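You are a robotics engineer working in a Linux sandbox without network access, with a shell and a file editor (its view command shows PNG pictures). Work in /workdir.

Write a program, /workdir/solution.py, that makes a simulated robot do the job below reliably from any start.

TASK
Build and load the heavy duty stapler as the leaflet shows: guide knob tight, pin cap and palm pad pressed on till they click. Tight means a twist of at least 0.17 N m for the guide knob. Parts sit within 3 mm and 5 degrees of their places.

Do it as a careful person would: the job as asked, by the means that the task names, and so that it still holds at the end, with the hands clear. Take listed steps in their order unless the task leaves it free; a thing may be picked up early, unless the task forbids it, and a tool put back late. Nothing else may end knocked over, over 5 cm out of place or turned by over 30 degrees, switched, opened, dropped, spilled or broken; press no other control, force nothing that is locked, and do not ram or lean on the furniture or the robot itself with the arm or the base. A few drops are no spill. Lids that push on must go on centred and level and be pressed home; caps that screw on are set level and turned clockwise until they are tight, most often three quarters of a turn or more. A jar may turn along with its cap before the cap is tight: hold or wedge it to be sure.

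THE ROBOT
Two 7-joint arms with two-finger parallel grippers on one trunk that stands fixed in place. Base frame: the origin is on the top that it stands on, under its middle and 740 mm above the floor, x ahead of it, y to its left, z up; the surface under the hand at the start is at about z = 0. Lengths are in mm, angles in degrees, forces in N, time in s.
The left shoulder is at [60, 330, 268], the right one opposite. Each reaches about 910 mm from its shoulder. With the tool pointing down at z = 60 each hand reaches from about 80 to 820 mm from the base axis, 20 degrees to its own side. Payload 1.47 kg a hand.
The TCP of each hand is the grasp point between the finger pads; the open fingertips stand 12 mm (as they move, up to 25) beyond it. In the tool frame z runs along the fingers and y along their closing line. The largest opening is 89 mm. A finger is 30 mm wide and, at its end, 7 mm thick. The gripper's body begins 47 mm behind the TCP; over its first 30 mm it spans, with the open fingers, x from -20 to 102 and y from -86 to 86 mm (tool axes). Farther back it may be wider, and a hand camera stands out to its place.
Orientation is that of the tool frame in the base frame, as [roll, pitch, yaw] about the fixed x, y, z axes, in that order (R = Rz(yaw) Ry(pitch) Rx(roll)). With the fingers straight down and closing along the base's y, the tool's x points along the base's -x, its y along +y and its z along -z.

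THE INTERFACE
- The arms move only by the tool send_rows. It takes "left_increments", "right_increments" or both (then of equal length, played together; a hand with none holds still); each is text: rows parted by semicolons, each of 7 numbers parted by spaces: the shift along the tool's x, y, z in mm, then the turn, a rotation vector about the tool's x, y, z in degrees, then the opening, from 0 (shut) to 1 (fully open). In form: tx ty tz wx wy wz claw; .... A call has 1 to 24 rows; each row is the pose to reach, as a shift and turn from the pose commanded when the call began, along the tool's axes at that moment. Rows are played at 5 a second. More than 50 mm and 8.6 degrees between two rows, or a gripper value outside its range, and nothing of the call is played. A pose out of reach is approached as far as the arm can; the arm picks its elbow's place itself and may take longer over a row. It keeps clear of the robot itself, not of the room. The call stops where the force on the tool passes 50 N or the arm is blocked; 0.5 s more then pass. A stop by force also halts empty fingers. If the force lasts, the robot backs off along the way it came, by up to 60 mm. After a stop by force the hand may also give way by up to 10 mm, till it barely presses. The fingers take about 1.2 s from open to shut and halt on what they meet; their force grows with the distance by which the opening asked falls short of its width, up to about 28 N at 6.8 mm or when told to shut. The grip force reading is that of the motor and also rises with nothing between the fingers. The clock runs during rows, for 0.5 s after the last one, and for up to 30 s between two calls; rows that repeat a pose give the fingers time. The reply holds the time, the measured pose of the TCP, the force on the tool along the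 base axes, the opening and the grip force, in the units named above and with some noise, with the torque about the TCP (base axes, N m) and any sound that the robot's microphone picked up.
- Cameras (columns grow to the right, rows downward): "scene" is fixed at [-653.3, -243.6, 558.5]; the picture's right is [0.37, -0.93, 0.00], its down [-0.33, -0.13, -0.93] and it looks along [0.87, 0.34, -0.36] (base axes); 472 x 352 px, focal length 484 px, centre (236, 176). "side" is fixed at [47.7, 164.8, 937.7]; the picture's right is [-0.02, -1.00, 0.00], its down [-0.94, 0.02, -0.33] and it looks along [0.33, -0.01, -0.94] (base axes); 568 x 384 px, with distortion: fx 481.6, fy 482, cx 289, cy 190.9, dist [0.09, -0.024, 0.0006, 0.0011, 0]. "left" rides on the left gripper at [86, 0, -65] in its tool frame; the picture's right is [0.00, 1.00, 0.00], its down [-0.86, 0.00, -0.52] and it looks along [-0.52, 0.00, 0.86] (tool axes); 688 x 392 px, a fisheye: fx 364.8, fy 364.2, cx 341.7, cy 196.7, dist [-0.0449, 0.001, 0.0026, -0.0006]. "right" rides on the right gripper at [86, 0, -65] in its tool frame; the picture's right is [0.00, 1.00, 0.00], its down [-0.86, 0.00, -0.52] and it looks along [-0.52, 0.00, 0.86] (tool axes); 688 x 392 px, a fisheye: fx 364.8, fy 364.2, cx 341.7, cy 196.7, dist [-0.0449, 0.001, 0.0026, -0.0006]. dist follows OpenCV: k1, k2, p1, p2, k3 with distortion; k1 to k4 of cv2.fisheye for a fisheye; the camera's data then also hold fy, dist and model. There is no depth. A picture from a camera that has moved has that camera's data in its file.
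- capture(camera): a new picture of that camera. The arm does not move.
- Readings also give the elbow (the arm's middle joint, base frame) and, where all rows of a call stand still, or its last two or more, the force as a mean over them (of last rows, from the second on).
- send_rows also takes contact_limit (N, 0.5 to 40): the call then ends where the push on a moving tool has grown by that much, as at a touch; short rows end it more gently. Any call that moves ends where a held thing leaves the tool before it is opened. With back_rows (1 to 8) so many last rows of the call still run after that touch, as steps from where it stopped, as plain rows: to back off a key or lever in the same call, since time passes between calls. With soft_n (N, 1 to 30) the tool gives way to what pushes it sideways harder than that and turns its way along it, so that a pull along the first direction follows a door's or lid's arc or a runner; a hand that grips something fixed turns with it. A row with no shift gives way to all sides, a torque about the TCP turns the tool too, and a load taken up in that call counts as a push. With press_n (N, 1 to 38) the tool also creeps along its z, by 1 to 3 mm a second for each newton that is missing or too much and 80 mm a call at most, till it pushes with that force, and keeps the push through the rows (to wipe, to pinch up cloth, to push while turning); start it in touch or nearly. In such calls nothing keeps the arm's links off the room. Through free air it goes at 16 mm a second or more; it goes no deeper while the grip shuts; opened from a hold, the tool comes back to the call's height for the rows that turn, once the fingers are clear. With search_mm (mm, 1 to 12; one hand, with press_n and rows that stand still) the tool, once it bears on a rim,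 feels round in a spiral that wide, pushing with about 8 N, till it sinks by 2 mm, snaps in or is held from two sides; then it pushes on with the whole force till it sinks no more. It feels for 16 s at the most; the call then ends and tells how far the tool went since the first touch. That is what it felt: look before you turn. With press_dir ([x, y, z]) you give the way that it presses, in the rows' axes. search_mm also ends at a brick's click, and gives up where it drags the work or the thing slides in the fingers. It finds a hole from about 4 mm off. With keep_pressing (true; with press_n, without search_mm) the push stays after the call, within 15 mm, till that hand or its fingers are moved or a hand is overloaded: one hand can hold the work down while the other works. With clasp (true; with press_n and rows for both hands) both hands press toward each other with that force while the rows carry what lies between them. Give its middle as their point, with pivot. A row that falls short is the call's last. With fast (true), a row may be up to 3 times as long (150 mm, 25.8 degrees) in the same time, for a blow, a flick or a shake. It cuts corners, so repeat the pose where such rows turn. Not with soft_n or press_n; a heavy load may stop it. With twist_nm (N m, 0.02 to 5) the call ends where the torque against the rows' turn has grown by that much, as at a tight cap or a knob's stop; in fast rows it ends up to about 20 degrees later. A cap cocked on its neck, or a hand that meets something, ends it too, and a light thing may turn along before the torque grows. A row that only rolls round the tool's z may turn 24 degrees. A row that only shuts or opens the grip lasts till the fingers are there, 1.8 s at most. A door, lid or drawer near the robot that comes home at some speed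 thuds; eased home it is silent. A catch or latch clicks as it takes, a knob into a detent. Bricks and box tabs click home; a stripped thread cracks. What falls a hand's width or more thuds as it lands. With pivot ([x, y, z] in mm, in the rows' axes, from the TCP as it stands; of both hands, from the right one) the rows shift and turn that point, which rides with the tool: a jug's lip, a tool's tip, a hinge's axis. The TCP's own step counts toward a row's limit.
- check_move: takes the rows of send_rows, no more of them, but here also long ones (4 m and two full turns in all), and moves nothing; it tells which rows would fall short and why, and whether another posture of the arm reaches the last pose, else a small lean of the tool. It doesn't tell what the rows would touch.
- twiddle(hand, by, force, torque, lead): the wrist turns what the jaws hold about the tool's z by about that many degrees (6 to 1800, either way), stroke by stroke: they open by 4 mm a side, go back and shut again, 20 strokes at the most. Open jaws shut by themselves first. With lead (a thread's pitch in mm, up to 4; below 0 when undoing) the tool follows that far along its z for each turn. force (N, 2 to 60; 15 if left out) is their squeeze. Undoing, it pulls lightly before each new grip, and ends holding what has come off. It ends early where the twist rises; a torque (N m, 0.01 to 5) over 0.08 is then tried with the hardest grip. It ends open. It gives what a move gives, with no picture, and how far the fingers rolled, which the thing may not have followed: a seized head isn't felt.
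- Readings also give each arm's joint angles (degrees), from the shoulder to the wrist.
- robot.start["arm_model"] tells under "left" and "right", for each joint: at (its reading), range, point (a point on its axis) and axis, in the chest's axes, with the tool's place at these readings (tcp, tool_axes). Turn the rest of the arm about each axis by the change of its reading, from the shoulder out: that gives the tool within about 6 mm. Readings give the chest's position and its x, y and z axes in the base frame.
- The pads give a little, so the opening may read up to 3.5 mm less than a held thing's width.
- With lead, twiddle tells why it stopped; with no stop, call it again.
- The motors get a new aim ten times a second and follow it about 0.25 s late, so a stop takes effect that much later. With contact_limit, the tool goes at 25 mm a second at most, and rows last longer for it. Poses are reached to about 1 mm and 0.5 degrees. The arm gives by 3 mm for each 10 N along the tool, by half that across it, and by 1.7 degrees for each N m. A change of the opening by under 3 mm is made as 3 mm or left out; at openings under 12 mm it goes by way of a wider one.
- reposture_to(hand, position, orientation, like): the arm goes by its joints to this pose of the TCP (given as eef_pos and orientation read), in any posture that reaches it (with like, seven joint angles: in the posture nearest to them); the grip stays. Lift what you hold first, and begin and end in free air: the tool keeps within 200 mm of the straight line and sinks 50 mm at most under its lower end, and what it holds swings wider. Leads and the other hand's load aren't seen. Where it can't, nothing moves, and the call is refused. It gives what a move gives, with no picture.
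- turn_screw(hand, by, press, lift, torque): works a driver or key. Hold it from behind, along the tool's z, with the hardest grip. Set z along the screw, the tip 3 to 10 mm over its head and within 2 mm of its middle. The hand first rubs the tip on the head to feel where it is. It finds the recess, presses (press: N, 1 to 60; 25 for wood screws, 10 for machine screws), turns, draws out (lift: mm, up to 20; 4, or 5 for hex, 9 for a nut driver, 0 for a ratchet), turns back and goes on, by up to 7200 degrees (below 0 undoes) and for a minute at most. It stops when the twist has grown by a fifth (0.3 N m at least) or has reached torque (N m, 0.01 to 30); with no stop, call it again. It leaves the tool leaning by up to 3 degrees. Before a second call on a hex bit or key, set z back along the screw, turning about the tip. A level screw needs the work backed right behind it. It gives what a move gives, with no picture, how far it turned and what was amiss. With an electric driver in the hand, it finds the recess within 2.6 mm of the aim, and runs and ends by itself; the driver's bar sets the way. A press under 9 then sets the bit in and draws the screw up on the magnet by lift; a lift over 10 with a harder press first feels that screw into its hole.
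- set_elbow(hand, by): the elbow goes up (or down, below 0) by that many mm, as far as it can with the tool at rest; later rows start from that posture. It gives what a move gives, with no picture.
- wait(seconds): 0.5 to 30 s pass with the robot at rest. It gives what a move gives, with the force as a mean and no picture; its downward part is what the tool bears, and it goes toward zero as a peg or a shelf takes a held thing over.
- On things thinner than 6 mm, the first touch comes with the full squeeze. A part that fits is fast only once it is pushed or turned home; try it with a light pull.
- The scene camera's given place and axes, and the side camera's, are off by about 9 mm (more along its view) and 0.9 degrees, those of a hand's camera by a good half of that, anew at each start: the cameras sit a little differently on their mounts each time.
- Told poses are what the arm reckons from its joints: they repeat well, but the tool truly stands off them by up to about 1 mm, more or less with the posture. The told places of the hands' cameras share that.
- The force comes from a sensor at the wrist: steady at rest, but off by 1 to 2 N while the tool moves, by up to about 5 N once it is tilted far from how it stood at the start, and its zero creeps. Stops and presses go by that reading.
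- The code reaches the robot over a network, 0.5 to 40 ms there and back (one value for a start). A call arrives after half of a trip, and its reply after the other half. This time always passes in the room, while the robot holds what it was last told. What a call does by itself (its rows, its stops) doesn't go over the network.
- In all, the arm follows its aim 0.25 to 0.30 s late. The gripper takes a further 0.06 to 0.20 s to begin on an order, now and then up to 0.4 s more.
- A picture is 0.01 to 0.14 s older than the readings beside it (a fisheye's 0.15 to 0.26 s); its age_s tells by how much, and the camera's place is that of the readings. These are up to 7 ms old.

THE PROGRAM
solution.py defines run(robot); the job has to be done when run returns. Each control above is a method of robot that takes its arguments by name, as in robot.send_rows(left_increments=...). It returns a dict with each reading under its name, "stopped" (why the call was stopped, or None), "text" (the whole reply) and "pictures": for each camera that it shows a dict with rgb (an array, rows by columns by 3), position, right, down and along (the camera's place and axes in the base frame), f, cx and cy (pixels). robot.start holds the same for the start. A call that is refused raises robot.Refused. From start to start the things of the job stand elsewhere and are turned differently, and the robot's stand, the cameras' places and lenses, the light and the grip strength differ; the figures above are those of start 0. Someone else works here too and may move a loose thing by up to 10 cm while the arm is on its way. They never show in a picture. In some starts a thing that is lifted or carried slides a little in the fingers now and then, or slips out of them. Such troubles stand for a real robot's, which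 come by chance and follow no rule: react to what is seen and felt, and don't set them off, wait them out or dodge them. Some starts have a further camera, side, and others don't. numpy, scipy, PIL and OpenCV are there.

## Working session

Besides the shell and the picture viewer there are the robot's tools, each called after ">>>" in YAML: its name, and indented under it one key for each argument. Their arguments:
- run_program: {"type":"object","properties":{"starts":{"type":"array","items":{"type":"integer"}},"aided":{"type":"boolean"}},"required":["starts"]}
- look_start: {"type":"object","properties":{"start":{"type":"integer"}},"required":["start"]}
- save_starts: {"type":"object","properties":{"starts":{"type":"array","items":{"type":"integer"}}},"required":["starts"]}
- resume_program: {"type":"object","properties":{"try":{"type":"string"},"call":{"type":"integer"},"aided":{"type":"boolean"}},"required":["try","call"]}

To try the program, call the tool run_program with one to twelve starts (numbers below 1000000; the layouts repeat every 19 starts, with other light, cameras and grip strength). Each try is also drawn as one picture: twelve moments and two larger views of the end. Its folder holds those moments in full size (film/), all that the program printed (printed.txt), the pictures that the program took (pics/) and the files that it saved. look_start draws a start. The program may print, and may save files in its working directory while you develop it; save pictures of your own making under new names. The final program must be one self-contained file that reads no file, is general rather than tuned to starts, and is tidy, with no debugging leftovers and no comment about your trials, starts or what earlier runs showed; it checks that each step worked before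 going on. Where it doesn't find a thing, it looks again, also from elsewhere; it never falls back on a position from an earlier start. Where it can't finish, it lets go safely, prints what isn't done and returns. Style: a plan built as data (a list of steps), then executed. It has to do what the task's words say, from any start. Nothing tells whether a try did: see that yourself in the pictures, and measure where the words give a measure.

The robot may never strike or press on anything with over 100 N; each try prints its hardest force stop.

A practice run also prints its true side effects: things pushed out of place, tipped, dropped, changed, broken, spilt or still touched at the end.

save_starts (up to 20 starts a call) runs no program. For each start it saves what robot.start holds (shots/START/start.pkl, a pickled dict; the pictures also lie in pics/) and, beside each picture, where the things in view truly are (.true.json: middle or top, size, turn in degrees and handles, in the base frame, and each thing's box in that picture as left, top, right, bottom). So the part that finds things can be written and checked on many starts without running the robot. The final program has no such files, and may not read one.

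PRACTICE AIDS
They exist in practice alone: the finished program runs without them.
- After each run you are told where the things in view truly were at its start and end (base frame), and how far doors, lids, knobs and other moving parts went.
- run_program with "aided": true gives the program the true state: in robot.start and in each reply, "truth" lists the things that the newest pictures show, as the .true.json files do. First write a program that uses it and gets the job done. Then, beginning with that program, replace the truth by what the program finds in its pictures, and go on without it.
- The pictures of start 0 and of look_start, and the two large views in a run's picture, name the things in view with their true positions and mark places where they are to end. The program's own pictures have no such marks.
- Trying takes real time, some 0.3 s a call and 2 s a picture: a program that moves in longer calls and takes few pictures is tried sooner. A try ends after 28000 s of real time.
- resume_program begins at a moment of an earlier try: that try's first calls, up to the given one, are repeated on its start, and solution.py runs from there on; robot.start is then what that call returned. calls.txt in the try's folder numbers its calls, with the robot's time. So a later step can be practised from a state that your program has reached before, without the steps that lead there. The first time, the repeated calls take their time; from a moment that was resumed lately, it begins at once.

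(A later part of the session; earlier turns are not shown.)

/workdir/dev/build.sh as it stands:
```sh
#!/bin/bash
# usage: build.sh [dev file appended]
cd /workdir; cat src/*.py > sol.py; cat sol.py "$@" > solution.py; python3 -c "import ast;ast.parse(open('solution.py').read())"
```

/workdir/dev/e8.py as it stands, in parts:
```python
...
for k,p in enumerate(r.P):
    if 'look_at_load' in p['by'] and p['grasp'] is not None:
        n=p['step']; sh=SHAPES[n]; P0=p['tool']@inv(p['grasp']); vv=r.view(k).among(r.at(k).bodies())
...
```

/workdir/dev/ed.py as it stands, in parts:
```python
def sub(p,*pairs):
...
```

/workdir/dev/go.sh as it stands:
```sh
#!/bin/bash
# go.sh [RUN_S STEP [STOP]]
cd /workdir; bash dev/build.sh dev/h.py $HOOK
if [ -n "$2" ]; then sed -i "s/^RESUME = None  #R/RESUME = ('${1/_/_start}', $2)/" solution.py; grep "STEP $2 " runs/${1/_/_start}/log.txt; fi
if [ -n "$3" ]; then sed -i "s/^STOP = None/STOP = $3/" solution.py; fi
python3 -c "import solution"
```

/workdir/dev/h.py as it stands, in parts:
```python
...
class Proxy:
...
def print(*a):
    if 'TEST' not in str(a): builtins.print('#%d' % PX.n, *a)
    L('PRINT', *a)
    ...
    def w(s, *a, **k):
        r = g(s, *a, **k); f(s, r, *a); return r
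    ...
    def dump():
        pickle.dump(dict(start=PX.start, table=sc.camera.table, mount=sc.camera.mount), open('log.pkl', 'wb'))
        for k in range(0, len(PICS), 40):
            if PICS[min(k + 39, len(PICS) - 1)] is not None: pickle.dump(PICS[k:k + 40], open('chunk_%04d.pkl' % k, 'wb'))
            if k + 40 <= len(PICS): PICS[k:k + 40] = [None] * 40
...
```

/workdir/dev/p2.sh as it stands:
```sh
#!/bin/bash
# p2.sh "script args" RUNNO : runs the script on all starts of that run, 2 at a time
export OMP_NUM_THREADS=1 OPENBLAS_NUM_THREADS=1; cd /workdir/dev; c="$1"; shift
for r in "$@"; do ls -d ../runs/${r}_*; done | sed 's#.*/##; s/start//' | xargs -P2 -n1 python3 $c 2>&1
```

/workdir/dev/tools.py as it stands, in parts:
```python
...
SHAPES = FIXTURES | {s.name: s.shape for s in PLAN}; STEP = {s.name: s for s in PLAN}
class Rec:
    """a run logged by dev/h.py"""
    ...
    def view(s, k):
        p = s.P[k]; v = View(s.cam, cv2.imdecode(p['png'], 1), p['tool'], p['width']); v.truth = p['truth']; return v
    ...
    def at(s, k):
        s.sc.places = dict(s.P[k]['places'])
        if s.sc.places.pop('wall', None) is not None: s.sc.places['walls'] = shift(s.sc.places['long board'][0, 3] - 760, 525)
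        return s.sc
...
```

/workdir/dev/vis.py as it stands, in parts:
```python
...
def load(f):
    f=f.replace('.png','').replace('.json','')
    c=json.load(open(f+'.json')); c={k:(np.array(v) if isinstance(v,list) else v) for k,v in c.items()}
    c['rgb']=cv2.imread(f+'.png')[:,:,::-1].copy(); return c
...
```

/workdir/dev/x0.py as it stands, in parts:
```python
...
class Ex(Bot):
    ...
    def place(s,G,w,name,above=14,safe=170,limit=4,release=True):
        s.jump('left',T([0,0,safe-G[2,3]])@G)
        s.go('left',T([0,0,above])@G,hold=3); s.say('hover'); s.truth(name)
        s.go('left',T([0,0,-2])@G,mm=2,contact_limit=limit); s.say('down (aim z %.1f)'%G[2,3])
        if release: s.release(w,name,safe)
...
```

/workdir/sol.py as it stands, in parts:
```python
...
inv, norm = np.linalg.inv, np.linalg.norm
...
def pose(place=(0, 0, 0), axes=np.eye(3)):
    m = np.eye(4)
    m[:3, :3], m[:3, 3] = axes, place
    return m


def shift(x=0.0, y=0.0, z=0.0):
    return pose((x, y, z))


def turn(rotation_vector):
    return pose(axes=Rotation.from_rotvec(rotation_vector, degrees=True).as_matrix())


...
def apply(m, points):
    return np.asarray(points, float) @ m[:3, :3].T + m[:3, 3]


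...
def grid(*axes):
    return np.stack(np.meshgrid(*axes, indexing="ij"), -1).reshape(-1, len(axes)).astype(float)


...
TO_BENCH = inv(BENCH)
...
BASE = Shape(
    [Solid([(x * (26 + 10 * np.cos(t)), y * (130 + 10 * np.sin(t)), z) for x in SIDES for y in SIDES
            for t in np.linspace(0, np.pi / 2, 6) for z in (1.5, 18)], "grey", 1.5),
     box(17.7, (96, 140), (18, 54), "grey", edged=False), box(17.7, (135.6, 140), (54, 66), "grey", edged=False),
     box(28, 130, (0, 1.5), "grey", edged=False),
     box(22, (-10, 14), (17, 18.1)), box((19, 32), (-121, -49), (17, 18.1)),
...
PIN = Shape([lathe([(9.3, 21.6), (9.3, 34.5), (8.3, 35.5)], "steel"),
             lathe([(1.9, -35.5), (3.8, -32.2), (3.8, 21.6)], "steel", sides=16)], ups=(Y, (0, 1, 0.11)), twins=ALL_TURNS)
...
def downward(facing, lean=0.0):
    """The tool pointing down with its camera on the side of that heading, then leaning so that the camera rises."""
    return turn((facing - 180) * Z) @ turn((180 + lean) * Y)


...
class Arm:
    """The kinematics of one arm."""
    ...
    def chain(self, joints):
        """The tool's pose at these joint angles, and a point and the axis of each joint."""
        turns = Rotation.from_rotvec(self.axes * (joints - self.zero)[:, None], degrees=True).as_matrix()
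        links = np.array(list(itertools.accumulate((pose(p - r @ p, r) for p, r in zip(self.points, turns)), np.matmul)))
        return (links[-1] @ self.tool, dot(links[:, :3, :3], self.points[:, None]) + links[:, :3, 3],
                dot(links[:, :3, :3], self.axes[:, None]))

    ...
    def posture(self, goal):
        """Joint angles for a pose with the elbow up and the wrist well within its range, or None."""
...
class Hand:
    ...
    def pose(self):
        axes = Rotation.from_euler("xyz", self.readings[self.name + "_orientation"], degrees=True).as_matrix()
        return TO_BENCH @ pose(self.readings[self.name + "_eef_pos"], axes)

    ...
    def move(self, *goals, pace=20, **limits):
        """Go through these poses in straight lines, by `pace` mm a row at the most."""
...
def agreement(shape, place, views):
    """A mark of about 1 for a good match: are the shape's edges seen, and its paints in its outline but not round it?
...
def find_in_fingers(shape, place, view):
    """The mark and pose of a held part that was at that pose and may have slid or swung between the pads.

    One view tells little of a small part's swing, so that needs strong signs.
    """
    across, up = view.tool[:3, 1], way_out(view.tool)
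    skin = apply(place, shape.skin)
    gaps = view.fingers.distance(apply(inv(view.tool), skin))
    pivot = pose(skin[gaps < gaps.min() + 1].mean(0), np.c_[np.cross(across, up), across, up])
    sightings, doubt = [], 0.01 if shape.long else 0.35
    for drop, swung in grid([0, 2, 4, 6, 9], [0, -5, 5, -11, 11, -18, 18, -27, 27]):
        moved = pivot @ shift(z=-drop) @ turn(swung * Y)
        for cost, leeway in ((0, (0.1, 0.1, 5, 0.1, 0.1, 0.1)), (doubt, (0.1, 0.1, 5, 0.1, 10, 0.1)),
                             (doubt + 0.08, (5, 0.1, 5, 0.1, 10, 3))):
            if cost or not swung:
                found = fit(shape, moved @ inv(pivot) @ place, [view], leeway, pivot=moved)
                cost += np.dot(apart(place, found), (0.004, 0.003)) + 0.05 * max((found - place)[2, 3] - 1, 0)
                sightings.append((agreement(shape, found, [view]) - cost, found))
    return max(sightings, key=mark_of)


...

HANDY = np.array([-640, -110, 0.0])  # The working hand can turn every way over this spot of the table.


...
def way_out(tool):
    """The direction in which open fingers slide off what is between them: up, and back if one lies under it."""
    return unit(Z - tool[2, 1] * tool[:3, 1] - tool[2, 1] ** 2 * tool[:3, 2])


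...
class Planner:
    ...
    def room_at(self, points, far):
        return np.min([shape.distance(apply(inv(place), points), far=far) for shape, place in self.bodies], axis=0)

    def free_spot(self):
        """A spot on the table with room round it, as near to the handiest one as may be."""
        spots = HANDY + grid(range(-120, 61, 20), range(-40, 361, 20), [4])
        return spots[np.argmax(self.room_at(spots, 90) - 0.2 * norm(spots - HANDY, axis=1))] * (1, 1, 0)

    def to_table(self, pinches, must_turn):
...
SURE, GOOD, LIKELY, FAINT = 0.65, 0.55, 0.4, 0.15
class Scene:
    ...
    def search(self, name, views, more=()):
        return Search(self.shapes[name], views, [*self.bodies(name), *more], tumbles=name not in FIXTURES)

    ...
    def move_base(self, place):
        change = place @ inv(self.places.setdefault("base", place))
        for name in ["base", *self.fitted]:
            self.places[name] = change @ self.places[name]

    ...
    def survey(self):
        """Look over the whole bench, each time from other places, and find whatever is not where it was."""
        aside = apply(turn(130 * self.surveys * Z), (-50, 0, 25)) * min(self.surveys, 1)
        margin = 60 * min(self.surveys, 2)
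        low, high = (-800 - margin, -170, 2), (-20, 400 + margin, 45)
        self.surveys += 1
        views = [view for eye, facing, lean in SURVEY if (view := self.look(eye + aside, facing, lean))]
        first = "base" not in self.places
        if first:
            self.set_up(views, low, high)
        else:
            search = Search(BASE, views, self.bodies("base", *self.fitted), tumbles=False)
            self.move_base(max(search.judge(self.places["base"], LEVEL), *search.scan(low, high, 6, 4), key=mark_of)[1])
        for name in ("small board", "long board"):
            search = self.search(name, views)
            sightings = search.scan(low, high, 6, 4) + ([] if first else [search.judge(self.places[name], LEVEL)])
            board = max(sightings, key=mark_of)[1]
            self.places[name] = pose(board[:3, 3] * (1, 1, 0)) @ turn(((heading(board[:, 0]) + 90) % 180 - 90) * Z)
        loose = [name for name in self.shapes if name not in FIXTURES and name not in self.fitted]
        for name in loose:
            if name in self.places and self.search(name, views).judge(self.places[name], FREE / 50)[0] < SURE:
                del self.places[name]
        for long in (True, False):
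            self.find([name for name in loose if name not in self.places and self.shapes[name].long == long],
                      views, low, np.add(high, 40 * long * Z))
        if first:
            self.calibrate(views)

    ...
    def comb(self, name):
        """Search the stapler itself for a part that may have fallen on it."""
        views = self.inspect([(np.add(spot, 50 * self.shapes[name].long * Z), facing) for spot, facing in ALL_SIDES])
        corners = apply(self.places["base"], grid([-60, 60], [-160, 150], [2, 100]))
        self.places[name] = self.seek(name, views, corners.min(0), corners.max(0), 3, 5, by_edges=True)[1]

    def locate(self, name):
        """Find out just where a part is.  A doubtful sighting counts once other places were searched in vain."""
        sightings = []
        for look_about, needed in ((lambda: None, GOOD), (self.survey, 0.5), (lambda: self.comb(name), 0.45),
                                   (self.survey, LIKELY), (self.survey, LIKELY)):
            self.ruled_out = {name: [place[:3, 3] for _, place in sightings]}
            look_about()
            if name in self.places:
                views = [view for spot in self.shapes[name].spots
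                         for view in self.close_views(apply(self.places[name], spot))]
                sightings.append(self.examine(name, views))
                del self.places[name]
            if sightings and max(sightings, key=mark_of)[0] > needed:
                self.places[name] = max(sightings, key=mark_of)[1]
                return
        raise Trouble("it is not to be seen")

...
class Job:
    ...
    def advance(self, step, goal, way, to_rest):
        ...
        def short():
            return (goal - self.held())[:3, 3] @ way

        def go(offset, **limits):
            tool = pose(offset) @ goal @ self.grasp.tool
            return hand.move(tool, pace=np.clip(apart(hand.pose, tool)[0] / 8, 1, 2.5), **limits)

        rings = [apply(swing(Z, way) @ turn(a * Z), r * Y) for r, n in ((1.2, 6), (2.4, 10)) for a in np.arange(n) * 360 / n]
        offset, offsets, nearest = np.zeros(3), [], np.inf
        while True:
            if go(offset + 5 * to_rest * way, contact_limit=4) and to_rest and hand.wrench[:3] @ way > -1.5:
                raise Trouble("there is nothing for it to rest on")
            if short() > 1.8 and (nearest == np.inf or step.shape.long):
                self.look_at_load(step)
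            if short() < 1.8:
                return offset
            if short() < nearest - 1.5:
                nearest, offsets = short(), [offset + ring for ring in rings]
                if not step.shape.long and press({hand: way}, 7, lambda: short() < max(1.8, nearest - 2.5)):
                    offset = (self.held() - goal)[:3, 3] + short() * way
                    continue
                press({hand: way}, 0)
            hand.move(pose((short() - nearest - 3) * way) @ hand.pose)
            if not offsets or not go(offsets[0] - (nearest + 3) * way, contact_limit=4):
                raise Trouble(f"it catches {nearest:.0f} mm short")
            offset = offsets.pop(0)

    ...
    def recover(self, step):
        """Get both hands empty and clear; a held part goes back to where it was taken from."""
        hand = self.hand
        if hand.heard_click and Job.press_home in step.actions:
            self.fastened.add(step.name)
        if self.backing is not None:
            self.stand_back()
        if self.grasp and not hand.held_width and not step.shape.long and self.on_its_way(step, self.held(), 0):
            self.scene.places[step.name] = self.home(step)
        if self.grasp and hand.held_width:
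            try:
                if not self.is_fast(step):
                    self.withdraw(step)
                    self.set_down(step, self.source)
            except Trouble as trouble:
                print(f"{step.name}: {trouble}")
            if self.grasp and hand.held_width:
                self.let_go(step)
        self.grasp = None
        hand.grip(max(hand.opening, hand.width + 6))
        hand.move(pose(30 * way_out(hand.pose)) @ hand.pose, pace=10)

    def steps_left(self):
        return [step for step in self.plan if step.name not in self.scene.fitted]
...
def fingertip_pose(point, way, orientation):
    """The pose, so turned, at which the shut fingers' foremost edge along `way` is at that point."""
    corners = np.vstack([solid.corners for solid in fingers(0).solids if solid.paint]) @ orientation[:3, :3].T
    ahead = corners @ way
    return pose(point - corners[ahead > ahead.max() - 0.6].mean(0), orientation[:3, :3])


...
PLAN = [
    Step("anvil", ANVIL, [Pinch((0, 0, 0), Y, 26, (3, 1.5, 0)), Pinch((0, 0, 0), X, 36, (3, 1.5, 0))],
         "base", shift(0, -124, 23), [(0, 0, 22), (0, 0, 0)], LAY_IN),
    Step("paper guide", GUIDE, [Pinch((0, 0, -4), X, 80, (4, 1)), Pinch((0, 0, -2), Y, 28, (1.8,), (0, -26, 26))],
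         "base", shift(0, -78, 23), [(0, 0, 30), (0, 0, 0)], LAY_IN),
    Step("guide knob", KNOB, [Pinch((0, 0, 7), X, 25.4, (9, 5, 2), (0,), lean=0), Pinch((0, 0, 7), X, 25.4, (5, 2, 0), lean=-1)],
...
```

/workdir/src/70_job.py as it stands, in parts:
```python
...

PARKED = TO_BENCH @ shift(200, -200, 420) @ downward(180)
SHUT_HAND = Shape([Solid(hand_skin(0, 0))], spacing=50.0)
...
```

```bash
cd /workdir && sed -n '60,100p' dev/tools.py; cat > dev/e9.py <<'E'
from tools import *
r=Rec(sys.argv[1]); out=[]; rng=np.random.default_rng(1)
for k,p in enumerate(r.P):
    if 'look_at_load' in p['by'] and p['grasp'] is not None and 'advance' not in p['by']:
        n=p['step']; sh=SHAPES[n]; P0=p['tool']@inv(p['grasp']); sc=r.at(k); v=r.view(k)
        sc.fitted=[s.name for s in PLAN[:PLAN.index(STEP[n])] if s.name in sc.places]
        def m():
            S=sc.search('base',[v],[(sh,P0)]); return agreement(BASE,sc.places['base'],S.views)
        a=m(); B=sc.places['base']; w=[]
        for i in range(4):
            sc.move_base(pose(apply(turn((90*i+rng.normal()*15)*Z),X)*rng.uniform(40,100))@B@turn(rng.normal()*3*Z)); w.append(m())
        out.append((sys.argv[1],k,n,a,w))
pickle.dump(out,open('/tmp/e9_%s.pkl'%sys.argv[1],'wb'))
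E
cat > dev/e9s.py <<'E'
import pickle,glob,numpy as np
np.set_printoptions(suppress=True,precision=1,linewidth=200)
A=[x for f in glob.glob('/tmp/e9_*.pkl') for x in pickle.load(open(f,'rb'))]
for n in dict.fromkeys(a[2] for a in A):
    B=[a for a in A if a[2]==n]
    print('%-13s'%n,(np.sort([b[3] for b in B])*100).round().astype(int),(np.sort(np.ravel([b[4] for b in B]))[[24,-10,-5,-2,-1]]*100).round())
E
time dev/p2.sh e9.py 042; python3 dev/e9s.py
```

```text
    cam=Camera(L[0]['pic'],L[0]['tool']); V=[View(cam,l['pic']['rgb'],l['tool'],l['width']) for l in L]
    tr={}
    for l,v in zip(L,V):
        v.tag=l['tag']; v.truth=l['truth']
        if l['tag']=='survey':
            for t in l['truth']: tr[(t['name'],tuple(t['centre']))]=t
    return cam,V,list(tr.values())
def wire(v,bodies,size=344,half=172,centre=(344,196)):
    c=np.array(centre,float); s=size/2/half
    im=cv2.warpAffine(v.rgb,np.array([[s,0,size/2-s*c[0]],[0,s,size/2-s*c[1]]]),(size,size),flags=cv2.INTER_CUBIC); im=(255*(im/255)**.8).astype(np.uint8)
    for sh,P in bodies:
        for so in sh.solids:
            for u in ((v.project(apply(P,np.array([r[:3] for r in so.edge_samples(2)])))-c)*s+size/2).round().astype(int):
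                if 0<=u.min() and u.max()<size: im[u[1],u[0]]=(0,255,0)
    return im
def loadsv(s):
    cam,V,tr=loadrun(f'007_start{s}'); cam.mount,cam.table,W=pickle.load(open(f'/tmp/sv{s}.pkl','rb'))
    return cam,V,tr,[(getattr(sol,n),P) for n,P in W]
def ortho(v,F,axis,val,ur,vr,s=6,gam=.75):
    u=np.arange(ur[0],ur[1],1/s); w=np.arange(vr[0],vr[1],1/s)[::-1]
    U,V=np.meshgrid(u,w); W=U*0+val
    P=np.stack({'z':(U,V,W),'x':(W,U,V),'y':(U,W,V)}[axis],-1)
    im=np.mean([cv2.remap(c.rgb,c.project(apply(F,P)).astype(np.float32),None,cv2.INTER_CUBIC) for c in (v if isinstance(v,list) else [v])],0)
    im=(255*(im/255)**gam).astype(np.uint8)
    for a in range(int(np.ceil(ur[0]/5))*5,int(ur[1]),5):
        for b in range(int(np.ceil(vr[0]/5))*5,int(vr[1]),5):
            cv2.circle(im,(int(np.argmin(abs(u-a))),int(np.argmin(abs(w-b)))),int(a%10==0 and b%10==0),(0,255,0),-1)
    for a in range(int(np.ceil(ur[0]/10))*10,int(ur[1]),10): cv2.putText(im,str(a),(int(np.argmin(abs(u-a)))-10,11),0,.38,(255,0,0),1)
    for b in range(int(np.ceil(vr[0]/10))*10,int(vr[1]),10): cv2.putText(im,str(b),(0,int(np.argmin(abs(w-b)))+4),0,.38,(255,0,0),1)
    return im
TN = {'stapler base':'base','staple magazine':'magazine','sprung pusher':'pusher','stapler lever':'lever','copper staple strip':'strip','stapler leaflet':'leaflet','small parts board':'small board','long parts board':'long board'}
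SHAPES = FIXTURES | {s.name: s.shape for s in PLAN}; STEP = {s.name: s for s in PLAN}
class Rec:
    """a run logged by dev/h.py"""
    def __init__(s, d):
        s.L = pickle.load(open(glob.glob(f'/workdir/runs/{d.replace("_","_start") if "start" not in d else d}/log.pkl')[0], 'rb')); s.P = s.L.get('pics') or [p for f in sorted(glob.glob(f'/workdir/runs/{d.replace("_","_start")}/chunk_*.pkl')) for p in pickle.load(open(f, 'rb'))]; st = s.L['start']
        s.hand = Hand(None, 'left', dict(st)); s.sc = Scene(s.hand, {x.name: x.shape for x in PLAN}); s.cam = s.sc.camera; s.told = s.cam.mount
        s.cam.mount, s.cam.table = s.L['mount'], s.L['table']
    def view(s, k):
        p = s.P[k]; v = View(s.cam, cv2.imdecode(p['png'], 1), p['tool'], p['width']); v.truth = p['truth']; return v
    def views(s, ks): return [s.view(k) for k in ks]
anvil         [-40  -6  41  61  62  65  66  68  68  70  71  71  72  74] [-30.   2.  14.  17.  19.]
paper guide   [41 41 45 46 50 51 53 53 55 55 61 80] [-30.  11.  21.  26.  29.]
guide knob    [55 61 61 63 64 64 65 67 69 71 81] [-27.   8.  16.  17.  19.]
return spring [47 55 56 58 58 58 59 60 60 63 64 79] [-22.   5.  21.  24.  26.]
magazine      [48 49 50 51 54 54 54 55 56 58 64 65] [-32.   1.  11.  27.  27.]
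front strip   [46 46 50 51 51 52 52 55 56 58 59 60] [-13.   3.   9.  15.  16.]
rear strip    [53 55 56 58 60 60 61 61 61 62 62 63 63] [-23.  10.  14.  20.  23.]
pusher        [55 62 64 64 64 65 66 67 68 68 69 70 70 71] [-17.  16.  21.  32.  33.]
lever         [-4 -3 -2 -2 -1  0  0  0  8  9 11 18] [-4. -0.  1.  3.  4.]
hinge pin     [35 35 40 41 42 47 47 48 48 51 54 55] [ 0. 10. 15. 16. 18.]
pin cap       [33 47 49 52 52 55 56 57 57 60 65 68] [-11.  -1.   9.  14.  16.]
palm pad      [28 31 33 33 34 36 36 40 41 41 51 53] [-17.  -5.   1.   6.   6.]
real	0m12.126s
user	0m22.475s
sys	0m1.136s
```

```bash
cd /workdir/dev && cat ed.py && python3 - <<'E'
from ed import sub
sub('60',('''        sightings = []
        for look_about, needed in ((lambda: None, GOOD), (self.survey, 0.5), (lambda: self.comb(name), 0.45),
                                   (self.survey, LIKELY), (self.survey, LIKELY)):
            self.ruled_out = {name: [place[:3, 3] for _, place in sightings]}
            look_about()
''','''        sightings, self.ruled_out = [], {name: []}
        for look_about, needed in ((lambda: None, GOOD), (self.survey, 0.5), (lambda: self.comb(name), 0.45),
                                   (self.survey, LIKELY), (self.survey, LIKELY)):
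            look_about()
'''),('''                del self.places[name]
            if sightings and''','''                self.ruled_out[name].append(self.places.pop(name)[:3, 3])
            if sightings and'''),
('''                self.places[name] = max(sightings, key=mark_of)[1]
                return
''','''                self.places[name], self.ruled_out = max(sightings, key=mark_of)[1], {}
                return
'''))
sub('50',('''HANDY = np.array([-640, -110, 0.0])  # The working hand can turn every way over this spot of the table.
''','''# Spots of the table over which the hand can lean far: one well away from the edge, and one with room for long parts.
SAFE_SPOT, ROOMY_SPOT = (-735, 60, 0), (-640, -110, 0)
'''),('''        """A spot on the table with room round it, as near to the handiest one as may be."""
        spots = HANDY + grid(range(-120, 61, 20), range(-40, 361, 20), [4])
        return spots[np.argmax(self.room_at(spots, 90) - 0.2 * norm(spots - HANDY, axis=1))] * (1, 1, 0)
''','''        """A spot on the table with room round it, as near to the best one as may be."""
        spots = grid(range(-760, -579, 20), range(-150, 251, 20), [4])
        remoteness = norm(spots - (ROOMY_SPOT if self.shape.long else SAFE_SPOT), axis=1)
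        return spots[np.argmax(self.room_at(spots, 90) - 0.2 * remoteness)] * (1, 1, 0)
'''))
sub('45',('grid([0, 2, 4, 6, 9]','grid([0, -1.5, 2, 4, 6, 9]'))
sub('70',('''        offset, offsets, nearest = np.zeros(3), [], np.inf
''','''        offset, offsets, nearest, slack = np.zeros(3), [], np.inf, 1.8 if step.shape.long else 2.4
'''),('if short() > 1.8 and','if short() > slack and'),('if short() < 1.8:','if short() < slack:'),('max(1.8, nearest - 2.5)','max(slack, nearest - 2.5)'),
('''        hand.move(pose(30 * way_out(hand.pose)) @ hand.pose, pace=10)

    def steps_left''','''        if hand.pose[2, 3] < 180:
            hand.move(pose(30 * way_out(hand.pose)) @ hand.pose, pace=10)

    def steps_left'''))
E
cd ..; bash dev/build.sh; dev/py <<'E'
import pickle
st=pickle.load(open('/workdir/runs/042_start2119/state_10.pkl','rb'))
R=Arm(st['start'],'right'); P=st['scene'][0]
print(st['start']['right_joint angles'])
tool=fingertip_pose(apply(P["hinge pin"], PIN.high * Z), -P["base"][:3, 0], downward(320, -45)); b=pose(14 * P['base'][:3, 0] + 160 * Z) @ tool
print(R.posture(b).round(),b[:3,3])
for p in ((200,-200,420),(200,-240,480),(190,-260,500),(180,-240,540),(170,-220,560)):
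    T=TO_BENCH @ shift(*p) @ downward(180); j=R.posture(T); print(T[:3,3],j if j is None else (j.round(),R.chain(j)[1][2:].round().tolist()))
E
```

```text
def sub(p,*pairs):
    import glob; p=glob.glob('/workdir/src/%s*'%p)[0] if '/' not in p else p
    s=open(p).read()
    for x in pairs:
        if len(x)==2:
            a,b=x; assert s.count(a)==1,(p,a,s.count(a)); s=s.replace(a,b)
        else:
            a,e,b=x; assert s.count(a)==1,(p,a,s.count(a)); i=s.index(a); j=s.index(e,i) if e else len(s); s=s[:i]+b+s[j:]
    open(p,'w').write(s)
[35.5, 13.3, 7.7, 94.8, -1.7, 72.1, -136.5]
[ 60. -19.   1. 146. -61.  41. -81.] [-247.93  250.99  232.66]
[  0.   282.84 420.  ] (array([  43.,  -50.,    0.,  124.,    0.,  106., -137.]), [[416.0, 268.0, 455.0], [382.0, 269.0, 496.0], [76.0, 280.0, 667.0], [76.0, 280.0, 667.0], [-0.0, 283.0, 570.0]])
[ 28.28 311.13 480.  ] (array([  33.,  -48.,    0.,  111.,    0.,  117., -147.]), [[403.0, 230.0, 465.0], [368.0, 237.0, 504.0], [103.0, 295.0, 727.0], [103.0, 295.0, 727.0], [28.0, 311.0, 630.0]])
[ 49.5 318.2 500. ] (array([  28.,  -48.,    0.,  107.,    0.,  121., -152.]), [[399.0, 214.0, 465.0], [365.0, 224.0, 504.0], [122.0, 296.0, 747.0], [122.0, 296.0, 747.0], [50.0, 318.0, 650.0]])
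[ 42.43 296.98 540.  ] (array([  37.,  -42.,   -0.,   95.,    0.,  126., -143.]), [[384.0, 248.0, 486.0], [345.0, 254.0, 521.0], [118.0, 286.0, 787.0], [118.0, 286.0, 787.0], [42.0, 297.0, 690.0]])
[ 35.36 275.77 560.  ] (array([  45.,  -38.,    0.,   89.,    0.,  129., -135.]), [[371.0, 276.0, 499.0], [329.0, 276.0, 532.0], [111.0, 276.0, 807.0], [111.0, 276.0, 807.0], [35.0, 276.0, 710.0]])
```

```bash
cd /workdir && sed -i 's/shift(200, -200, 420)/shift(180, -240, 540)/' src/70_job.py && sed -i "s/^DROP = .*/DROP = {'': 0.25, 'palm pad': .35, 'hinge pin': .35, 'pin cap': .3, 'magazine': .55, 'lever': .55}/" dev/drop.py && for d in runs/042_*; do rm -rf $d/pics; done; rm -rf runs/041_*/{pics,chunk*} runs/032_start1167/pics runs/031_start17/pics; for s in 1229 2189 2209 2229 2116 2144 2164 2104 2119; do rm -f runs/042_start$s/chunk_*; done; du -sh runs; rm -rf dev/src_040; cp -r src dev/src_043; HOOK=dev/drop.py dev/go.sh; python3 -c "
print([[s for s in range(3100,3500) if s%19==L][L%7] for L in (0,1,2,4,7,9,10,11,12,15,17,18)])"
```

```text
1.3G	runs
[3116, 3136, 3156, 3177, 3104, 3144, 3164, 3184, 3204, 3131, 3171, 3191]
```

```bash
cd /workdir && python3 -m pyflakes sol.py 2>&1 | head; grep -n "HANDY" sol.py; python3 - <<'E'
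import ast,builtins,symtable
src=open('/workdir/sol.py').read()
top=symtable.symtable(src,'s','exec'); names={s.get_name() for s in top.get_symbols() if s.is_assigned() or s.is_imported() or s.is_namespace()}
used=set()
def walk(t):
    for s in t.get_symbols():
        if s.is_referenced() and (s.is_global() or t is top):
            used.add(s.get_name())
            if s.get_name() not in names and not hasattr(builtins,s.get_name()): print('undefined',s.get_name(),t.get_name())
    for c in t.get_children(): walk(c)
walk(top); print('unused',names-used)
print([ (i+1,len(l)) for i,l in enumerate(src.split('\n')) if len(l)>120])
E
```

```text
python3.13: No module named pyflakes
unused {'run'}
[(186, 121), (307, 122), (372, 127), (412, 121), (676, 123), (1137, 122), (1200, 122), (1237, 123), (1242, 125), (1352, 127), (1450, 121), (1554, 125), (1805, 129), (1812, 123)]
```

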